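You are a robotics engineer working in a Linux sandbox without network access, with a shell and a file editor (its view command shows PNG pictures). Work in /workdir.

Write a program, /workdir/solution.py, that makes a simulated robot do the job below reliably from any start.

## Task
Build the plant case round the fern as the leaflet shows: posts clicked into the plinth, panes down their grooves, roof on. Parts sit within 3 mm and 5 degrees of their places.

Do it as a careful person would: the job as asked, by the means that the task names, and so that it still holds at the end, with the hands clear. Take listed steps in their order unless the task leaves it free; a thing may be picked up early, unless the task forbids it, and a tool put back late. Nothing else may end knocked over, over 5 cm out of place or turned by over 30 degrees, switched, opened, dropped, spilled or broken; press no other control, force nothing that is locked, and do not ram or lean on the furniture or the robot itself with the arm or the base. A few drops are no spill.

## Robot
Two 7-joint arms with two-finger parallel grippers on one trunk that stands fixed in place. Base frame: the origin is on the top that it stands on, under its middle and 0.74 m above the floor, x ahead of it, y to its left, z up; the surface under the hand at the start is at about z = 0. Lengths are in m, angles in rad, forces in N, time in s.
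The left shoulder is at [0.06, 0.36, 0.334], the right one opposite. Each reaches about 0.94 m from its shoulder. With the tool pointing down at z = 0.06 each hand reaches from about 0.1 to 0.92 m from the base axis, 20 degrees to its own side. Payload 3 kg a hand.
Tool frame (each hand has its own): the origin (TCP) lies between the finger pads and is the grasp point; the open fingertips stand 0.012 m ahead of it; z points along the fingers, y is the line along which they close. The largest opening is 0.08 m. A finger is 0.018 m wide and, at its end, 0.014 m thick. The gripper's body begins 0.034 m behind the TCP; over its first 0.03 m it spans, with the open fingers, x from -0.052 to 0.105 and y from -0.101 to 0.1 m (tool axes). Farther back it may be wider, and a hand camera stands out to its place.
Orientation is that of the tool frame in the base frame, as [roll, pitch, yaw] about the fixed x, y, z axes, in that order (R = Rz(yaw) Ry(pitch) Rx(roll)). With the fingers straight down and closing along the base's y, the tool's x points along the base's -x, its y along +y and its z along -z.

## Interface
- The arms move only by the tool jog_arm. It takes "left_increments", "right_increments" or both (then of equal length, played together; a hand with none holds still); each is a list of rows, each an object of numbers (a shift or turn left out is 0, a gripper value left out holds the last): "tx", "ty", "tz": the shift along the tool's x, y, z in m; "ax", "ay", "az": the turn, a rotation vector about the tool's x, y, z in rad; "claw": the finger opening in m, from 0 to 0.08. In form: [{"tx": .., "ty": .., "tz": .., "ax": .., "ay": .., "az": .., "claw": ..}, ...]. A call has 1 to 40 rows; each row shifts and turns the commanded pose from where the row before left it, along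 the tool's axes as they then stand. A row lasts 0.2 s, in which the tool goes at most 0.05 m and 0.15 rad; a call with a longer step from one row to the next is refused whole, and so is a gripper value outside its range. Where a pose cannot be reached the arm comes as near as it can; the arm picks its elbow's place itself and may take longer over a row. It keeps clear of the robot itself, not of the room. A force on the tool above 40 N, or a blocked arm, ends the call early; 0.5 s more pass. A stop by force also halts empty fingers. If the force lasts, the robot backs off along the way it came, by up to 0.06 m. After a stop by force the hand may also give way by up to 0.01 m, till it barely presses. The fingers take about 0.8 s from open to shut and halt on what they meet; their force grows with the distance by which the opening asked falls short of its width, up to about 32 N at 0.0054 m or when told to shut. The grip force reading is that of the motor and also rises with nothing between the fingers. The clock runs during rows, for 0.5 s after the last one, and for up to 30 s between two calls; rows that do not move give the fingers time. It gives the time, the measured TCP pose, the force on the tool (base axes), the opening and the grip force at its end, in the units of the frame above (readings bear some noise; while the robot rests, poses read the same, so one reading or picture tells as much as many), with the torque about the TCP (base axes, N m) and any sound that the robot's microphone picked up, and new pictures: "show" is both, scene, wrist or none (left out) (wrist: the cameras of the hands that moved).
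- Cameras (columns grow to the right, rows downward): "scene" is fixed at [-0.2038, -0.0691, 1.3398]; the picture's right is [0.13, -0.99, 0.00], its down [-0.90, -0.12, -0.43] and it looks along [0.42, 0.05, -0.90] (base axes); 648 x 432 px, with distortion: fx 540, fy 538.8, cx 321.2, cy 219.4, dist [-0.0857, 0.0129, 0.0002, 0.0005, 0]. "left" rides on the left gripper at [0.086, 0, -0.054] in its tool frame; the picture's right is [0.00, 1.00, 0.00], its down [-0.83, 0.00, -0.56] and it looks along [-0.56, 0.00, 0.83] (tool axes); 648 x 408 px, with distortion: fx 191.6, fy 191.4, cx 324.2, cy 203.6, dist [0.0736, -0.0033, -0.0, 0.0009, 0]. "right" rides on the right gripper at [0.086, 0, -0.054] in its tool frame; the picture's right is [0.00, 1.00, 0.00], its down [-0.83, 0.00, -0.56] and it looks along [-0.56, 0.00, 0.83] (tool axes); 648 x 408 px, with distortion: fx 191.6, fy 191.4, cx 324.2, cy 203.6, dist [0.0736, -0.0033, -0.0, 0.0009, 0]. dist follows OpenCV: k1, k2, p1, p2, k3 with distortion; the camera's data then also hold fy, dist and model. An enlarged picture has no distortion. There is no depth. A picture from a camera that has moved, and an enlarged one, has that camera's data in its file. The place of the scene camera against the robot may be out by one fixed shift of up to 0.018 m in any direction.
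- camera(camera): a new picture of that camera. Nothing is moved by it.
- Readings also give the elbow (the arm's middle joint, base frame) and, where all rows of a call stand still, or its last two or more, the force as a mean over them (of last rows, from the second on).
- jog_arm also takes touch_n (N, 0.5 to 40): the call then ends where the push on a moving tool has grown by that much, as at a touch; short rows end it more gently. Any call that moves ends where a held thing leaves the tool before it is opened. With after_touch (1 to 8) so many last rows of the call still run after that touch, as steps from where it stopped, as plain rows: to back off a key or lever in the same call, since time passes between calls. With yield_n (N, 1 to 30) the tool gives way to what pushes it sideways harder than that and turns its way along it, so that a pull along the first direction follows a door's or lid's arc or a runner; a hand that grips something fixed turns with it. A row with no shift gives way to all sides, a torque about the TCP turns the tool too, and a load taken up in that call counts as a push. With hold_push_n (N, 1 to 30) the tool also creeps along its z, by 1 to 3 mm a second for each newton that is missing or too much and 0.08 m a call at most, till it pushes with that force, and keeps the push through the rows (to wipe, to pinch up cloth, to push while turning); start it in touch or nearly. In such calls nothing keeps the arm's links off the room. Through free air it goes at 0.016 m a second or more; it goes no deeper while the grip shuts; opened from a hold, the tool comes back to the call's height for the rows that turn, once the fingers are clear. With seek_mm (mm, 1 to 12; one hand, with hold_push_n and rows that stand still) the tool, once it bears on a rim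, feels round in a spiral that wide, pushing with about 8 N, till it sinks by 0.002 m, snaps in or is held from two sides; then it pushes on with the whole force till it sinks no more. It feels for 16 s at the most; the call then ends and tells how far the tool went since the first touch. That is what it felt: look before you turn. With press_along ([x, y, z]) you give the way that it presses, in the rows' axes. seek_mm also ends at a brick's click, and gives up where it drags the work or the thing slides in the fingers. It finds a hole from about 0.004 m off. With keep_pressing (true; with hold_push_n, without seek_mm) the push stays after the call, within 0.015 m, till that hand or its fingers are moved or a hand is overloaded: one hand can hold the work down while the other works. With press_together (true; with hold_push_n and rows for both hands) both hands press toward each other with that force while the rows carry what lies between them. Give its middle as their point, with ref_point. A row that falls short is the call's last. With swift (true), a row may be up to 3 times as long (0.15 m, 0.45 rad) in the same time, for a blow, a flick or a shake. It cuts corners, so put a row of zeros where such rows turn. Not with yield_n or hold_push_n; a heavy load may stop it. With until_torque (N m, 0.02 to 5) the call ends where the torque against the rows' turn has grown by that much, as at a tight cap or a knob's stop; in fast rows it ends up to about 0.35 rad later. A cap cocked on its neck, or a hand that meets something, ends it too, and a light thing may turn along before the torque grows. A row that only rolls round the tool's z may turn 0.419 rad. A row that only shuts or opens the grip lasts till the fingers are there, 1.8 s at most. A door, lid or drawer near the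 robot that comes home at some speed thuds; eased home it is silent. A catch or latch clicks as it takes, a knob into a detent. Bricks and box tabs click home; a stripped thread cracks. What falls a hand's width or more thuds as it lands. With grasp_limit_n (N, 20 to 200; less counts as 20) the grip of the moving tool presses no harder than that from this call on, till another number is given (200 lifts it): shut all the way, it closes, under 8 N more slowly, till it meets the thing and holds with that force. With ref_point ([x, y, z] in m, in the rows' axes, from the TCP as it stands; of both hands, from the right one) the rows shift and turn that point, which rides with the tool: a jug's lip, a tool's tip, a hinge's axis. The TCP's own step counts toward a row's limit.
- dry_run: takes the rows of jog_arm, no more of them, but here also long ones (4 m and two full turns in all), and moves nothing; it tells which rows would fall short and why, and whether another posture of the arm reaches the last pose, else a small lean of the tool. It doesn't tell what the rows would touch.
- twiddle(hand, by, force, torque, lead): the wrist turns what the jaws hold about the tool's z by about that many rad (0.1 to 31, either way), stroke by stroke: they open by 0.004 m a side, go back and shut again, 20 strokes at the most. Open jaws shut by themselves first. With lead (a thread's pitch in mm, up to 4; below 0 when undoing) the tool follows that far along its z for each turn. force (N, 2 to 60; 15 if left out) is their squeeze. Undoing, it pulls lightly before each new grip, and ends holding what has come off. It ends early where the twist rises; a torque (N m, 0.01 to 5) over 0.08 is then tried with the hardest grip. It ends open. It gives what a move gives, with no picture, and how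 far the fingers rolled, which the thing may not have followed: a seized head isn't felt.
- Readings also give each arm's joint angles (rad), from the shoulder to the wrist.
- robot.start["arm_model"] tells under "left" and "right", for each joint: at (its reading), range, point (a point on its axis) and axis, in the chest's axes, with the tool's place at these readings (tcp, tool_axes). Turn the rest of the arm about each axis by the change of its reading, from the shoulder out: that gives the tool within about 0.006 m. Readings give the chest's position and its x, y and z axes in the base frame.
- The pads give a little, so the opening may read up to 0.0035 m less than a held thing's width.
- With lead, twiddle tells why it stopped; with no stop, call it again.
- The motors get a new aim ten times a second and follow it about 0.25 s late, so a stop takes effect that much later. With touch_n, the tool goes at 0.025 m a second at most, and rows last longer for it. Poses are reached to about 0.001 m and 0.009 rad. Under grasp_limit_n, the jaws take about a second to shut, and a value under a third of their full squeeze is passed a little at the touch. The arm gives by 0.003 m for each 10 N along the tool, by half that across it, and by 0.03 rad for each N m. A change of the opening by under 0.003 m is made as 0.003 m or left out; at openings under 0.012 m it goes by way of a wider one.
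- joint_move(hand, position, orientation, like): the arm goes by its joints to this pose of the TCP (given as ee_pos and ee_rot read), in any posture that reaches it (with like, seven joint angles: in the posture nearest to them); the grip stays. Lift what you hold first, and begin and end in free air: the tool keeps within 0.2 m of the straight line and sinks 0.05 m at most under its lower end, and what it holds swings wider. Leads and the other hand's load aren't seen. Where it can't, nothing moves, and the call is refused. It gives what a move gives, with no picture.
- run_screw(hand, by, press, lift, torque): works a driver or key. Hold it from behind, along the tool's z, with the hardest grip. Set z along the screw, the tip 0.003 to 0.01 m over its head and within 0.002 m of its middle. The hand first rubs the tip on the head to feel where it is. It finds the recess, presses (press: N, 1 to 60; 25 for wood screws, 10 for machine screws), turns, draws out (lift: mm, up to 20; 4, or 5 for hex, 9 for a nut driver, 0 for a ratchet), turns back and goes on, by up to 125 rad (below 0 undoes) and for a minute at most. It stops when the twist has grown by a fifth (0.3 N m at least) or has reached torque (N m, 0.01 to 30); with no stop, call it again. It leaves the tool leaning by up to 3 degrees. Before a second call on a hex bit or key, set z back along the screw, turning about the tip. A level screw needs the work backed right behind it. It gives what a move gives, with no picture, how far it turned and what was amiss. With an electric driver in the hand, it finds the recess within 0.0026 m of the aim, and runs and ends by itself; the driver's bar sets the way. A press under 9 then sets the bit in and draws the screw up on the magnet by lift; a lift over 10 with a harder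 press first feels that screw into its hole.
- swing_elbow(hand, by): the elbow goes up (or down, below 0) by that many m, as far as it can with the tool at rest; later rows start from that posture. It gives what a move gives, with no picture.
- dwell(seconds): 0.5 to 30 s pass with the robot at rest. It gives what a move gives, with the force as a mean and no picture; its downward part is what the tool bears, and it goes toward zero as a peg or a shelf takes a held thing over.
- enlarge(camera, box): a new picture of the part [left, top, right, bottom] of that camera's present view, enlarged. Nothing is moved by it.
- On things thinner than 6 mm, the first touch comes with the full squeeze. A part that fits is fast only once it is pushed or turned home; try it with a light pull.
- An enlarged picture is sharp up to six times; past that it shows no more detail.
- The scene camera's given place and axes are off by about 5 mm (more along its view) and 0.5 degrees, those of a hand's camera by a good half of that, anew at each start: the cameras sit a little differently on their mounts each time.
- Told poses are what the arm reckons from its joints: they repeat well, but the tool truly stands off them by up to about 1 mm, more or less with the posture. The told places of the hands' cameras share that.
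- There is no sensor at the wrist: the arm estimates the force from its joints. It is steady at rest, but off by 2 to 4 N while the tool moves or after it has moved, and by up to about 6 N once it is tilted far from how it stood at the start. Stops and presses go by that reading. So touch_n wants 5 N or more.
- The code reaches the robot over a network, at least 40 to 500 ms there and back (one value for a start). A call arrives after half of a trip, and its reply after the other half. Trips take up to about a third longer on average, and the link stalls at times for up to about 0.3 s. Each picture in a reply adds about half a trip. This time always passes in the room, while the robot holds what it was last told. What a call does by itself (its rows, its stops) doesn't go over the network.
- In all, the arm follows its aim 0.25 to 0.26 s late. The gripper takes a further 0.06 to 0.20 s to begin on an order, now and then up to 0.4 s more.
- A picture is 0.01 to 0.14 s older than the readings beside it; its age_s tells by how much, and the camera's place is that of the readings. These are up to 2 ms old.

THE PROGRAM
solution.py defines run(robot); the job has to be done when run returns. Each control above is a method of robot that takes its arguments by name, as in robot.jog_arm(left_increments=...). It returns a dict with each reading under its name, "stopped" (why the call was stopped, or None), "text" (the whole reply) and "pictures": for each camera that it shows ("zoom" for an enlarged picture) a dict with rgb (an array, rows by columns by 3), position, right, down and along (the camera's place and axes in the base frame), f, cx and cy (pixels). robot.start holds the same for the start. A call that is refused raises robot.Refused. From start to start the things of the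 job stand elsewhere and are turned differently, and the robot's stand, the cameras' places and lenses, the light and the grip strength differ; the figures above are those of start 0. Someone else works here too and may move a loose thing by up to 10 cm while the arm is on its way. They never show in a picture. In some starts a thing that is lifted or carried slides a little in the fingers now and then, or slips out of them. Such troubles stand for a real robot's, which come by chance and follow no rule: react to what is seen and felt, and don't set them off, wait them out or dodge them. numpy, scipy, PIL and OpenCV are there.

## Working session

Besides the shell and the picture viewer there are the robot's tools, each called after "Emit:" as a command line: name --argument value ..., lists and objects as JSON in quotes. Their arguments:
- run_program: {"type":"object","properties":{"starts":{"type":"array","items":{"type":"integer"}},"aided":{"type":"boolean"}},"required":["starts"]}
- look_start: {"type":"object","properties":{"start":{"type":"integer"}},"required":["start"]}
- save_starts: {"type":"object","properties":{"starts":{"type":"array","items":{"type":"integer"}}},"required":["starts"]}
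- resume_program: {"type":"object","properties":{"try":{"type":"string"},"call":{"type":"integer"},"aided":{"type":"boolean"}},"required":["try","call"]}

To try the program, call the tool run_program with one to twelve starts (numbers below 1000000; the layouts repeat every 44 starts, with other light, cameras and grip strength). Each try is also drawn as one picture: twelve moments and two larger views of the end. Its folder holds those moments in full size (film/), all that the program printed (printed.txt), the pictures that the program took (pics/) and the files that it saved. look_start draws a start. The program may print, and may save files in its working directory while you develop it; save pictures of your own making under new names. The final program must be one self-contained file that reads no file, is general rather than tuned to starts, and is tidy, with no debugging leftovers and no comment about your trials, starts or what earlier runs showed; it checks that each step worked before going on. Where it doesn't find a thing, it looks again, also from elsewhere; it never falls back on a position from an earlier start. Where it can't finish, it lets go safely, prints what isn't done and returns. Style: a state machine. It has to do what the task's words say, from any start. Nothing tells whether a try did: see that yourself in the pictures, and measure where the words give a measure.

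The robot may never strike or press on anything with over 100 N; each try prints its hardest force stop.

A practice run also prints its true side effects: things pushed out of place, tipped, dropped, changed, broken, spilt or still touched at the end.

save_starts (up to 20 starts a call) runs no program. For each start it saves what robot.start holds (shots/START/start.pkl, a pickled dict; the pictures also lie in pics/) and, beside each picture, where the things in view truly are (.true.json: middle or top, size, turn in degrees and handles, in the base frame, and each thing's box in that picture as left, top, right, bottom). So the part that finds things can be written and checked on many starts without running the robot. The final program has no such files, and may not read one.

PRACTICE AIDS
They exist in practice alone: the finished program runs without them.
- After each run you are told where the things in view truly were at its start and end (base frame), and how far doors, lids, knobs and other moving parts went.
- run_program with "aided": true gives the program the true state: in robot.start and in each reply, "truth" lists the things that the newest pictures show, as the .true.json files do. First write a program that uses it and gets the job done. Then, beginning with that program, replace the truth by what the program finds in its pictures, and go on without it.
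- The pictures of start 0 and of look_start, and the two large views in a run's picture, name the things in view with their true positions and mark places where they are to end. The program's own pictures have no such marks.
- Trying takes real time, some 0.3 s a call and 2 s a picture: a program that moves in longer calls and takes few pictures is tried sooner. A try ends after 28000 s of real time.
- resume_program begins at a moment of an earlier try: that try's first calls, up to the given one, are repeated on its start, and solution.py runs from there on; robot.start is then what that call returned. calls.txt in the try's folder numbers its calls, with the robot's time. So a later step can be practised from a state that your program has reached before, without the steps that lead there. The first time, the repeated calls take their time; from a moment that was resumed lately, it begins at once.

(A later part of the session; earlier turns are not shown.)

Emit:
run_program --starts '[4060,4061,4062,4063,4064,4065,4066,4067,4068,4069,4070,4071]'

```text
start 4060: the program ran to its end; ended at 513 s after 306 calls; force stops 0; side effects: none; picture: runs/048_start4060/film.png
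truly, at the start (base frame, m): slate plinth middle [0.315, 0.031, 0.015], turned -159.0 degrees; potted button fern middle [0.159, -0.206, 0.051], turned 62.0 degrees; long pane middle [0.488, -0.275, 0.075], turned -90.0 degrees; short pane middle [0.323, -0.275, 0.075], turned -90.0 degrees; short pane middle [0.378, -0.275, 0.075], turned -90.0 degrees; long pane middle [0.433, -0.275, 0.075], turned -90.0 degrees; hipped roof middle [0.448, 0.413, 0.047], turned -178.0 degrees; corner post middle [0.247, 0.437, 0.087], turned -89.0 degrees; corner post middle [0.249, 0.367, 0.087], turned -89.0 degrees; corner post middle [0.25, 0.297, 0.087], turned -89.0 degrees; corner post middle [0.252, 0.227, 0.087], turned -89.0 degrees; case leaflet middle [0.648, 0.014, 0.133], turned -90.0 degrees; left case parts board middle [0.354, 0.334, 0.014], turned -89.0 degrees; potted snake plant middle [0.653, 0.585, 0.289], turned 90.0 degrees; yellow cloth middle [0.448, 0.648, 0.025], its own corners [[0.516, 0.712, 0.001], [0.461, 0.628, 0.001], [0.366, 0.516, 0.001], [0.409, 0.741, 0.004]], 25% lying open; right case parts board middle [0.37, -0.275, 0.019], turned -90.0 degrees
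truly, at the end (base frame, m): slate plinth middle [0.315, 0.031, 0.015], turned -160.0 degrees; potted button fern middle [0.314, 0.031, 0.073], turned 53.0 degrees; long pane middle [0.294, 0.087, 0.088], turned 20.0 degrees; short pane middle [0.39, 0.058, 0.088], turned -70.0 degrees; short pane middle [0.239, 0.002, 0.088], turned -70.0 degrees; long pane middle [0.335, -0.026, 0.088], turned 20.0 degrees; hipped roof middle [0.315, 0.031, 0.188], turned -160.0 degrees; corner post middle [0.261, -0.053, 0.082], turned -160.0 degrees; corner post middle [0.41, 0.002, 0.082], turned -159.0 degrees; corner post middle [0.219, 0.059, 0.082], turned -160.0 degrees; corner post middle [0.369, 0.115, 0.082], turned -160.0 degrees
the case is built

start 4061: the program ran to its end; ended at 649 s after 368 calls; force stops 0; side effects: none; picture: runs/048_start4061/film.png
truly, at the start (base frame, m): slate plinth middle [0.371, -0.08, 0.015], turned -80.0 degrees; potted button fern middle [0.223, -0.239, 0.06], turned 151.0 degrees; long pane middle [0.488, -0.375, 0.075], turned -90.0 degrees; short pane middle [0.323, -0.375, 0.075], turned -90.0 degrees; short pane middle [0.378, -0.375, 0.075], turned -90.0 degrees; long pane middle [0.433, -0.375, 0.075], turned -90.0 degrees; hipped roof middle [0.409, 0.173, 0.047], turned 80.0 degrees; corner post middle [0.255, 0.358, 0.087], turned -90.0 degrees; corner post middle [0.256, 0.288, 0.087], turned -90.0 degrees; corner post middle [0.256, 0.218, 0.087], turned -90.0 degrees; corner post middle [0.257, 0.148, 0.087], turned -90.0 degrees; right case parts board middle [0.37, -0.375, 0.019], turned -90.0 degrees; case leaflet middle [0.648, -0.069, 0.133], turned -90.0 degrees; potted snake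 plant middle [0.653, 0.485, 0.289], turned 90.0 degrees; left case parts board middle [0.361, 0.254, 0.014], turned -90.0 degrees
truly, at the end (base frame, m): slate plinth middle [0.371, -0.08, 0.015], turned -80.0 degrees; potted button fern middle [0.371, -0.081, 0.073], turned 145.0 degrees; long pane middle [0.431, -0.069, 0.088], turned -80.0 degrees; short pane middle [0.386, -0.159, 0.088], turned 11.0 degrees; short pane middle [0.357, -0.001, 0.088], turned 11.0 degrees; long pane middle [0.313, -0.09, 0.088], turned -80.0 degrees; hipped roof middle [0.372, -0.081, 0.188], turned 100.0 degrees; corner post middle [0.327, -0.17, 0.082], turned 100.0 degrees; corner post middle [0.298, -0.012, 0.082], turned -170.0 degrees; corner post middle [0.416, 0.009, 0.082], turned -170.0 degrees; corner post middle [0.445, -0.148, 0.082], turned -169.0 degrees
truly, parts that move: brown carton right top flap turns from 90 (shut) to 0 (open) degrees: -0 at the start, -0 to -0 on the way, -0 at the end
the fern did not come up
the case is built

start 4062: the program ran to its end; ended at 555 s after 325 calls; force stops 0; side effects: none; picture: runs/048_start4062/film.png
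truly, at the start (base frame, m): slate plinth middle [0.339, 0.02, 0.015], turned -114.0 degrees; long pane middle [0.489, -0.275, 0.075], turned -90.0 degrees; short pane middle [0.324, -0.275, 0.075], turned -90.0 degrees; short pane middle [0.379, -0.275, 0.075], turned -90.0 degrees; long pane middle [0.434, -0.275, 0.075], turned -90.0 degrees; hipped roof middle [0.396, 0.337, 0.047], turned 109.0 degrees; corner post middle [0.253, 0.44, 0.087], turned -92.0 degrees; corner post middle [0.251, 0.37, 0.087], turned -92.0 degrees; corner post middle [0.25, 0.3, 0.087], turned -92.0 degrees; corner post middle [0.248, 0.23, 0.087], turned -92.0 degrees; potted snake plant middle [0.652, 0.585, 0.289], turned 90.0 degrees; case leaflet middle [0.644, 0.058, 0.133], turned -90.0 degrees; right case parts board middle [0.37, -0.275, 0.019], turned -90.0 degrees; left case parts board middle [0.356, 0.333, 0.014], turned -92.0 degrees; yellow cloth middle [0.447, 0.648, 0.025], its own corners [[0.515, 0.713, 0.001], [0.461, 0.628, 0.001], [0.366, 0.516, 0.001], [0.409, 0.741, 0.004]], 25% lying open
truly, at the end (base frame, m): slate plinth middle [0.338, 0.02, 0.015], turned -114.0 degrees; potted button fern middle [0.337, 0.021, 0.073], turned -140.0 degrees; long pane middle [0.283, 0.044, 0.088], turned -114.0 degrees; short pane middle [0.306, -0.053, 0.088], turned -24.0 degrees; short pane middle [0.37, 0.093, 0.088], turned -24.0 degrees; long pane middle [0.393, -0.004, 0.088], turned -114.0 degrees; hipped roof middle [0.338, 0.02, 0.188], turned 66.0 degrees; corner post middle [0.361, -0.077, 0.082], turned -114.0 degrees; corner post middle [0.251, -0.029, 0.082], turned 66.0 degrees; corner post middle [0.315, 0.118, 0.082], turned 67.0 degrees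; corner post middle [0.425, 0.07, 0.082], turned 156.0 degrees
the fern is laid aside for a new grip
the case is built

start 4063: the program ran to its end; ended at 860 s after 423 calls; force stops 0; side effects: none; picture: runs/048_start4063/film.png
truly, at the start (base frame, m): slate plinth middle [0.32, -0.063, 0.015], turned 2.0 degrees; potted button fern middle [0.237, -0.273, 0.06], turned -17.0 degrees; long pane middle [0.489, -0.375, 0.075], turned -90.0 degrees; short pane middle [0.324, -0.375, 0.075], turned -90.0 degrees; short pane middle [0.379, -0.375, 0.075], turned -90.0 degrees; long pane middle [0.434, -0.375, 0.075], turned -90.0 degrees; hipped roof middle [0.403, 0.231, 0.047], turned -94.0 degrees; corner post middle [0.245, 0.346, 0.087], turned -94.0 degrees; corner post middle [0.241, 0.276, 0.087], turned -94.0 degrees; corner post middle [0.236, 0.206, 0.087], turned -94.0 degrees; corner post middle [0.232, 0.136, 0.087], turned -94.0 degrees; case leaflet middle [0.64, -0.07, 0.133], turned -90.0 degrees; potted snake plant middle [0.652, 0.485, 0.289], turned 90.0 degrees; right case parts board middle [0.37, -0.375, 0.019], turned -90.0 degrees; left case parts board middle [0.343, 0.235, 0.014], turned -94.0 degrees
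truly, at the end (base frame, m): slate plinth middle [0.32, -0.063, 0.015], turned 2.0 degrees; potted button fern middle [0.319, -0.063, 0.073], turned -31.0 degrees; long pane middle [0.489, -0.375, 0.075], turned -90.0 degrees; short pane middle [0.324, -0.375, 0.075], turned -90.0 degrees; short pane middle [0.379, -0.375, 0.075], turned -90.0 degrees; long pane middle [0.434, -0.375, 0.075], turned -90.0 degrees; hipped roof middle [0.404, 0.231, 0.047], turned -93.0 degrees; corner post middle [0.242, -0.125, 0.082], turned -89.0 degrees; corner post middle [0.398, -0.001, 0.082], turned 92.0 degrees; corner post middle [0.278, 0.238, 0.018], turned 175.0 degrees; corner post middle [0.401, -0.121, 0.082], turned -88.0 degrees
truly, parts that move: brown carton right top flap turns from 90 (shut) to 0 (open) degrees: -0 at the start, -0 to -0 on the way, -0 at the end
the right arm was stopped on its way
the post lay badly for a grip
the post has to be taken in another way
the post has to be taken in another way
no arm can take the post
no arm can take the post
the post is not where it was seen
no arm can take the post
no arm can take the post
the post lay badly for a grip
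no arm can take the post
the post lay badly for a grip
no arm can take the post
not done: post, long pane, long pane, short pane, short pane, roof

start 4064: the program ran to its end; ended at 600 s after 401 calls; force stops 0; side effects: none; picture: runs/048_start4064/film.png
truly, at the start (base frame, m): slate plinth middle [0.313, -0.048, 0.015], turned -4.0 degrees; potted button fern middle [0.29, -0.155, 0.037], turned 2.0 degrees; long pane middle [0.488, -0.375, 0.075], turned -90.0 degrees; short pane middle [0.323, -0.375, 0.075], turned -90.0 degrees; short pane middle [0.378, -0.375, 0.075], turned -90.0 degrees; long pane middle [0.433, -0.375, 0.075], turned -90.0 degrees; hipped roof middle [0.367, 0.233, 0.047], turned -178.0 degrees; corner post middle [0.237, 0.347, 0.087], turned -86.0 degrees; corner post middle [0.242, 0.277, 0.087], turned -86.0 degrees; corner post middle [0.247, 0.208, 0.087], turned -86.0 degrees; corner post middle [0.251, 0.138, 0.087], turned -86.0 degrees; case leaflet middle [0.64, -0.07, 0.133], turned -90.0 degrees; potted snake plant middle [0.653, 0.485, 0.289], turned 90.0 degrees; right case parts board middle [0.37, -0.375, 0.019], turned -90.0 degrees; left case parts board middle [0.349, 0.249, 0.014], turned -86.0 degrees; yellow cloth middle [0.448, 0.548, 0.025], its own corners [[0.516, 0.612, 0.001], [0.461, 0.528, 0.001], [0.366, 0.416, 0.001], [0.409, 0.641, 0.004]], 25% lying open
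truly, at the end (base frame, m): slate plinth middle [0.313, -0.049, 0.015], turned -4.0 degrees; potted button fern middle [0.312, -0.048, 0.073], turned 54.0 degrees; long pane middle [0.318, 0.011, 0.088], turned -4.0 degrees; short pane middle [0.393, -0.055, 0.088], turned -94.0 degrees; short pane middle [0.234, -0.043, 0.088], turned -94.0 degrees; long pane middle [0.309, -0.11, 0.088], turned -4.0 degrees; hipped roof middle [0.313, -0.049, 0.188], turned 176.0 degrees; corner post middle [0.238, 0.017, 0.082], turned -4.0 degrees; corner post middle [0.397, 0.005, 0.082], turned 86.0 degrees; corner post middle [0.229, -0.103, 0.082], turned -4.0 degrees; corner post middle [0.389, -0.115, 0.082], turned -94.0 degrees
the roof is not where it was seen
the left arm was stopped on its way
the case is built

start 4065: the program ran to its end; ended at 567 s after 313 calls; force stops 0; side effects: none; picture: runs/048_start4065/film.png
truly, at the start (base frame, m): slate plinth middle [0.278, 0.028, 0.015], turned -128.0 degrees; potted button fern middle [0.187, -0.2, 0.06], turned 68.0 degrees; long pane middle [0.438, -0.275, 0.075], turned -90.0 degrees; short pane middle [0.273, -0.275, 0.075], turned -90.0 degrees; short pane middle [0.328, -0.275, 0.075], turned -90.0 degrees; long pane middle [0.383, -0.275, 0.075], turned -90.0 degrees; hipped roof middle [0.343, 0.386, 0.047], turned -11.0 degrees; corner post middle [0.214, 0.449, 0.087], turned -91.0 degrees; corner post middle [0.212, 0.379, 0.087], turned -91.0 degrees; corner post middle [0.21, 0.309, 0.087], turned -91.0 degrees; corner post middle [0.209, 0.239, 0.087], turned -91.0 degrees; case leaflet middle [0.595, 0.023, 0.133], turned -91.0 degrees; potted snake plant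 middle [0.603, 0.585, 0.289], turned 90.0 degrees; left case parts board middle [0.316, 0.341, 0.014], turned -91.0 degrees; right case parts board middle [0.32, -0.275, 0.019], turned -90.0 degrees
truly, at the end (base frame, m): slate plinth middle [0.278, 0.028, 0.015], turned -128.0 degrees; potted button fern middle [0.276, 0.029, 0.073], turned 30.0 degrees; long pane middle [0.325, -0.008, 0.088], turned -128.0 degrees; short pane middle [0.229, -0.035, 0.088], turned -38.0 degrees; short pane middle [0.327, 0.091, 0.088], turned -38.0 degrees; long pane middle [0.231, 0.065, 0.088], turned 52.0 degrees; hipped roof middle [0.278, 0.029, 0.188], turned 52.0 degrees; corner post middle [0.276, -0.072, 0.082], turned -128.0 degrees; corner post middle [0.181, 0.001, 0.082], turned -37.0 degrees; corner post middle [0.374, 0.054, 0.082], turned -127.0 degrees; corner post middle [0.279, 0.128, 0.082], turned -128.0 degrees
the case is built

start 4066: the program ran to its end; ended at 682 s after 379 calls; force stops 0; side effects: none; picture: runs/048_start4066/film.png
truly, at the start (base frame, m): slate plinth middle [0.317, -0.016, 0.015], turned -180.0 degrees; potted button fern middle [0.174, -0.261, 0.051], turned -163.0 degrees; long pane middle [0.488, -0.325, 0.075], turned -90.0 degrees; short pane middle [0.323, -0.325, 0.075], turned -90.0 degrees; short pane middle [0.378, -0.325, 0.075], turned -90.0 degrees; long pane middle [0.433, -0.325, 0.075], turned -90.0 degrees; hipped roof middle [0.378, 0.257, 0.047], turned 173.0 degrees; corner post middle [0.246, 0.383, 0.087], turned -92.0 degrees; corner post middle [0.243, 0.314, 0.087], turned -92.0 degrees; corner post middle [0.241, 0.244, 0.087], turned -92.0 degrees; corner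 post middle [0.238, 0.174, 0.087], turned -92.0 degrees; potted snake plant middle [0.653, 0.535, 0.289], turned 90.0 degrees; case leaflet middle [0.64, -0.02, 0.133], turned -90.0 degrees; left case parts board middle [0.347, 0.275, 0.014], turned -92.0 degrees; right case parts board middle [0.37, -0.325, 0.019], turned -90.0 degrees; yellow cloth middle [0.448, 0.598, 0.025], its own corners [[0.516, 0.662, 0.001], [0.461, 0.578, 0.001], [0.366, 0.466, 0.001], [0.409, 0.691, 0.004]], 25% lying open
truly, at the end (base frame, m): slate plinth middle [0.317, -0.016, 0.015], turned -180.0 degrees; potted button fern middle [0.317, -0.016, 0.073], turned 115.0 degrees; long pane middle [0.317, 0.045, 0.088], turned 0.0 degrees; short pane middle [0.396, -0.016, 0.088], turned -90.0 degrees; short pane middle [0.237, -0.017, 0.088], turned -90.0 degrees; long pane middle [0.318, -0.076, 0.088], turned 0.0 degrees; hipped roof middle [0.318, -0.016, 0.188], turned 180.0 degrees; corner post middle [0.237, -0.076, 0.082], turned -180.0 degrees; corner post middle [0.397, -0.076, 0.082], turned -180.0 degrees; corner post middle [0.237, 0.044, 0.082], turned 180.0 degrees; corner post middle [0.397, 0.044, 0.082], turned -90.0 degrees
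the fern did not come up
the fern did not come up
the case is built

start 4067: the program ran to its end; ended at 462 s after 305 calls; force stops 0; side effects: none; picture: runs/048_start4067/film.png
truly, at the start (base frame, m): slate plinth middle [0.407, -0.105, 0.015], turned -160.0 degrees; potted button fern middle [0.251, -0.149, 0.027], turned -179.0 degrees; long pane middle [0.489, -0.375, 0.075], turned -90.0 degrees; short pane middle [0.324, -0.375, 0.075], turned -90.0 degrees; short pane middle [0.379, -0.375, 0.075], turned -90.0 degrees; long pane middle [0.434, -0.375, 0.075], turned -90.0 degrees; hipped roof middle [0.408, 0.19, 0.047], turned 105.0 degrees; corner post middle [0.228, 0.333, 0.087], turned -83.0 degrees; corner post middle [0.236, 0.264, 0.087], turned -83.0 degrees; corner post middle [0.245, 0.194, 0.087], turned -83.0 degrees; corner post middle [0.254, 0.125, 0.087], turned -83.0 degrees; case leaflet middle [0.646, -0.063, 0.133], turned -90.0 degrees; right case parts board middle [0.37, -0.375, 0.019], turned -90.0 degrees; potted snake plant middle [0.652, 0.485, 0.289], turned 90.0 degrees; left case parts board middle [0.345, 0.242, 0.014], turned -83.0 degrees
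truly, at the end (base frame, m): slate plinth middle [0.407, -0.105, 0.015], turned -160.0 degrees; potted button fern middle [0.407, -0.104, 0.073], turned -142.0 degrees; long pane middle [0.428, -0.162, 0.088], turned 21.0 degrees; short pane middle [0.482, -0.077, 0.088], turned -70.0 degrees; short pane middle [0.331, -0.133, 0.088], turned -70.0 degrees; long pane middle [0.385, -0.049, 0.088], turned 20.0 degrees; hipped roof middle [0.407, -0.105, 0.188], turned 20.0 degrees; corner post middle [0.353, -0.189, 0.082], turned -160.0 degrees; corner post middle [0.311, -0.077, 0.082], turned 110.0 degrees; corner post middle [0.461, -0.021, 0.082], turned -70.0 degrees; corner post middle [0.503, -0.133, 0.082], turned 20.0 degrees
the case is built

start 4068: the program ran to its end; ended at 481 s after 302 calls; force stops 0; side effects: none; picture: runs/048_start4068/film.png
truly, at the start (base frame, m): slate plinth middle [0.298, -0.08, 0.015], turned 31.0 degrees; potted button fern middle [0.22, -0.283, 0.06], turned -17.0 degrees; long pane middle [0.488, -0.375, 0.075], turned -90.0 degrees; short pane middle [0.323, -0.375, 0.075], turned -90.0 degrees; short pane middle [0.378, -0.375, 0.075], turned -90.0 degrees; long pane middle [0.433, -0.375, 0.075], turned -90.0 degrees; hipped roof middle [0.473, 0.273, 0.047], turned -169.0 degrees; corner post middle [0.243, 0.358, 0.087], turned -88.0 degrees; corner post middle [0.245, 0.288, 0.087], turned -88.0 degrees; corner post middle [0.247, 0.218, 0.087], turned -88.0 degrees; corner post middle [0.249, 0.148, 0.087], turned -88.0 degrees; case leaflet middle [0.64, -0.07, 0.133], turned -90.0 degrees; right case parts board middle [0.37, -0.375, 0.019], turned -90.0 degrees; potted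 snake plant middle [0.653, 0.485, 0.289], turned 90.0 degrees; left case parts board middle [0.351, 0.256, 0.014], turned -88.0 degrees
truly, at the end (base frame, m): slate plinth middle [0.298, -0.08, 0.015], turned 30.0 degrees; potted button fern middle [0.296, -0.08, 0.073], turned -77.0 degrees; long pane middle [0.268, -0.028, 0.088], turned 30.0 degrees; short pane middle [0.366, -0.04, 0.088], turned -60.0 degrees; short pane middle [0.228, -0.12, 0.088], turned -60.0 degrees; long pane middle [0.329, -0.132, 0.088], turned 30.0 degrees; hipped roof middle [0.297, -0.081, 0.188], turned -150.0 degrees; corner post middle [0.198, -0.068, 0.082], turned -60.0 degrees; corner post middle [0.336, 0.013, 0.082], turned 120.0 degrees; corner post middle [0.259, -0.172, 0.082], turned -60.0 degrees; corner post middle [0.397, -0.091, 0.082], turned -150.0 degrees
the case is built

start 4069: the program ran to its end; ended at 1466 s after 979 calls; force stops 0; side effects: none; picture: runs/048_start4069/film.png
truly, at the start (base frame, m): slate plinth middle [0.382, 0.017, 0.015], turned -36.0 degrees; long pane middle [0.489, -0.275, 0.075], turned -90.0 degrees; short pane middle [0.324, -0.275, 0.075], turned -90.0 degrees; short pane middle [0.379, -0.275, 0.075], turned -90.0 degrees; long pane middle [0.434, -0.275, 0.075], turned -90.0 degrees; hipped roof middle [0.409, 0.266, 0.047], turned 81.0 degrees; corner post middle [0.243, 0.442, 0.087], turned -87.0 degrees; corner post middle [0.246, 0.372, 0.087], turned -87.0 degrees; corner post middle [0.249, 0.302, 0.087], turned -87.0 degrees; corner post middle [0.253, 0.232, 0.087], turned -87.0 degrees; case leaflet middle [0.647, 0.031, 0.133], turned -89.0 degrees; left case parts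 board middle [0.353, 0.341, 0.014], turned -87.0 degrees; potted snake plant middle [0.652, 0.585, 0.289], turned 90.0 degrees; right case parts board middle [0.37, -0.275, 0.019], turned -90.0 degrees; yellow cloth middle [0.447, 0.648, 0.025], its own corners [[0.515, 0.713, 0.001], [0.461, 0.628, 0.001], [0.366, 0.516, 0.001], [0.409, 0.741, 0.004]], 25% lying open
truly, at the end (base frame, m): slate plinth middle [0.382, 0.017, 0.015], turned -36.0 degrees; potted button fern middle [0.382, 0.016, 0.073], turned -45.0 degrees; long pane middle [0.347, -0.031, 0.088], turned -36.0 degrees; short pane middle [0.447, -0.029, 0.088], turned -126.0 degrees; short pane middle [0.378, -0.277, 0.075], turned 90.0 degrees; long pane middle [0.418, 0.066, 0.088], turned -36.0 degrees; hipped roof middle [0.409, 0.266, 0.047], turned 81.0 degrees; corner post middle [0.482, 0.019, 0.082], turned -36.0 degrees; corner post middle [0.353, 0.113, 0.082], turned -36.0 degrees; corner post middle [0.282, 0.016, 0.082], turned -126.0 degrees; corner post middle [0.411, -0.078, 0.082], turned -36.0 degrees
the short pane does not sit well
the short pane is not where it was seen
the short pane may have shifted in the fingers
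the short pane does not go in
the short pane may have shifted in the fingers
the short pane may have shifted in the fingers
the short pane does not go in
the short pane may have shifted in the fingers
the short pane may have shifted in the fingers
the short pane does not go in
the short pane may have shifted in the fingers
the short pane may have shifted in the fingers
not done: short pane, short pane, roof

start 4070: the program ran to its end; ended at 484 s after 308 calls; force stops 0; side effects: none; picture: runs/048_start4070/film.png
truly, at the start (base frame, m): slate plinth middle [0.413, 0.018, 0.015], turned 71.0 degrees; long pane middle [0.488, -0.275, 0.075], turned -90.0 degrees; short pane middle [0.323, -0.275, 0.075], turned -90.0 degrees; short pane middle [0.378, -0.275, 0.075], turned -90.0 degrees; long pane middle [0.433, -0.275, 0.075], turned -90.0 degrees; hipped roof middle [0.44, 0.383, 0.047], turned 62.0 degrees; corner post middle [0.262, 0.435, 0.087], turned -91.0 degrees; corner post middle [0.261, 0.365, 0.087], turned -91.0 degrees; corner post middle [0.26, 0.295, 0.087], turned -91.0 degrees; corner post middle [0.258, 0.225, 0.087], turned -91.0 degrees; case leaflet middle [0.64, 0.03, 0.133], turned -90.0 degrees; potted snake plant middle [0.653, 0.585, 0.289], turned 90.0 degrees; right case parts board middle [0.37, -0.275, 0.019], turned -90.0 degrees; left case parts board middle [0.365, 0.328, 0.014], turned -91.0 degrees; yellow cloth middle [0.448, 0.648, 0.025], its own corners [[0.516, 0.712, 0.001], [0.461, 0.628, 0.001], [0.366, 0.516, 0.001], [0.409, 0.741, 0.004]], 25% lying open
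truly, at the end (base frame, m): slate plinth middle [0.413, 0.018, 0.015], turned 71.0 degrees; potted button fern middle [0.412, 0.019, 0.073], turned -120.0 degrees; long pane middle [0.47, -0.001, 0.088], turned -109.0 degrees; short pane middle [0.387, -0.058, 0.088], turned -19.0 degrees; short pane middle [0.44, 0.094, 0.088], turned -19.0 degrees; long pane middle [0.356, 0.038, 0.088], turned -109.0 degrees; hipped roof middle [0.414, 0.018, 0.188], turned 71.0 degrees; corner post middle [0.33, -0.038, 0.082], turned 71.0 degrees; corner post middle [0.443, -0.077, 0.082], turned 162.0 degrees; corner post middle [0.383, 0.113, 0.082], turned 161.0 degrees; corner post middle [0.496, 0.074, 0.082], turned 161.0 degrees
the case is built

start 4071: the program ran to its end; ended at 696 s after 408 calls; force stops 0; side effects: none; picture: runs/048_start4071/film.png
truly, at the start (base frame, m): slate plinth middle [0.313, -0.075, 0.015], turned 79.0 degrees; potted button fern middle [0.25, -0.239, 0.06], turned 70.0 degrees; long pane middle [0.488, -0.375, 0.075], turned -90.0 degrees; short pane middle [0.323, -0.375, 0.075], turned -90.0 degrees; short pane middle [0.378, -0.375, 0.075], turned -90.0 degrees; long pane middle [0.433, -0.375, 0.075], turned -90.0 degrees; hipped roof middle [0.47, 0.277, 0.047], turned 79.0 degrees; corner post middle [0.241, 0.342, 0.087], turned -91.0 degrees; corner post middle [0.239, 0.272, 0.087], turned -91.0 degrees; corner post middle [0.237, 0.202, 0.087], turned -91.0 degrees; corner post middle [0.236, 0.132, 0.087], turned -91.0 degrees; case leaflet middle [0.643, -0.059, 0.133], turned -89.0 degrees; right case parts board middle [0.37, -0.375, 0.019], turned -90.0 degrees; potted snake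 plant middle [0.653, 0.485, 0.289], turned 90.0 degrees; left case parts board middle [0.343, 0.234, 0.014], turned -91.0 degrees
truly, at the end (base frame, m): slate plinth middle [0.313, -0.075, 0.015], turned 80.0 degrees; potted button fern middle [0.312, -0.076, 0.073], turned 75.0 degrees; long pane middle [0.372, -0.086, 0.088], turned 80.0 degrees; short pane middle [0.299, -0.154, 0.088], turned -10.0 degrees; short pane middle [0.327, 0.004, 0.088], turned -10.0 degrees; long pane middle [0.254, -0.064, 0.088], turned -100.0 degrees; hipped roof middle [0.313, -0.075, 0.188], turned 80.0 degrees; corner post middle [0.239, -0.143, 0.082], turned 80.0 degrees; corner post middle [0.268, 0.014, 0.082], turned 170.0 degrees; corner post middle [0.386, -0.008, 0.082], turned 80.0 degrees; corner post middle [0.357, -0.165, 0.082], turned -101.0 degrees
truly, parts that move: brown carton right top flap turns from 90 (shut) to 0 (open) degrees: -0 at the start, -0 to -0 on the way, -0 at the end
the right arm was stopped on its way
the post is laid aside for a new grip
the case is built
```

```bash
cd /workdir && ls && wc -l dev/m*.py && cat runs/048_start4069/printed.txt && cat runs/048_start4063/printed.txt
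```

```text
__pycache__
bak
build.sh
dev
pics
runs
shots
solution.py
start0
tools
view
    90 dev/m0_head.py
   368 dev/m1_motion.py
   375 dev/m2_vision.py
   211 dev/m2b_find.py
   337 dev/m3_parts.py
   843 dev/m4_job.py
  2224 total
the short pane does not sit well
the short pane is not where it was seen
the short pane may have shifted in the fingers
the short pane does not go in
the short pane may have shifted in the fingers
the short pane may have shifted in the fingers
the short pane does not go in
the short pane may have shifted in the fingers
the short pane may have shifted in the fingers
the short pane does not go in
the short pane may have shifted in the fingers
the short pane may have shifted in the fingers
not done: short pane, short pane, roof
the right arm was stopped on its way
the post lay badly for a grip
the post has to be taken in another way
the post has to be taken in another way
no arm can take the post
no arm can take the post
the post is not where it was seen
no arm can take the post
no arm can take the post
the post lay badly for a grip
no arm can take the post
the post lay badly for a grip
no arm can take the post
not done: post, long pane, long pane, short pane, short pane, roof
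```

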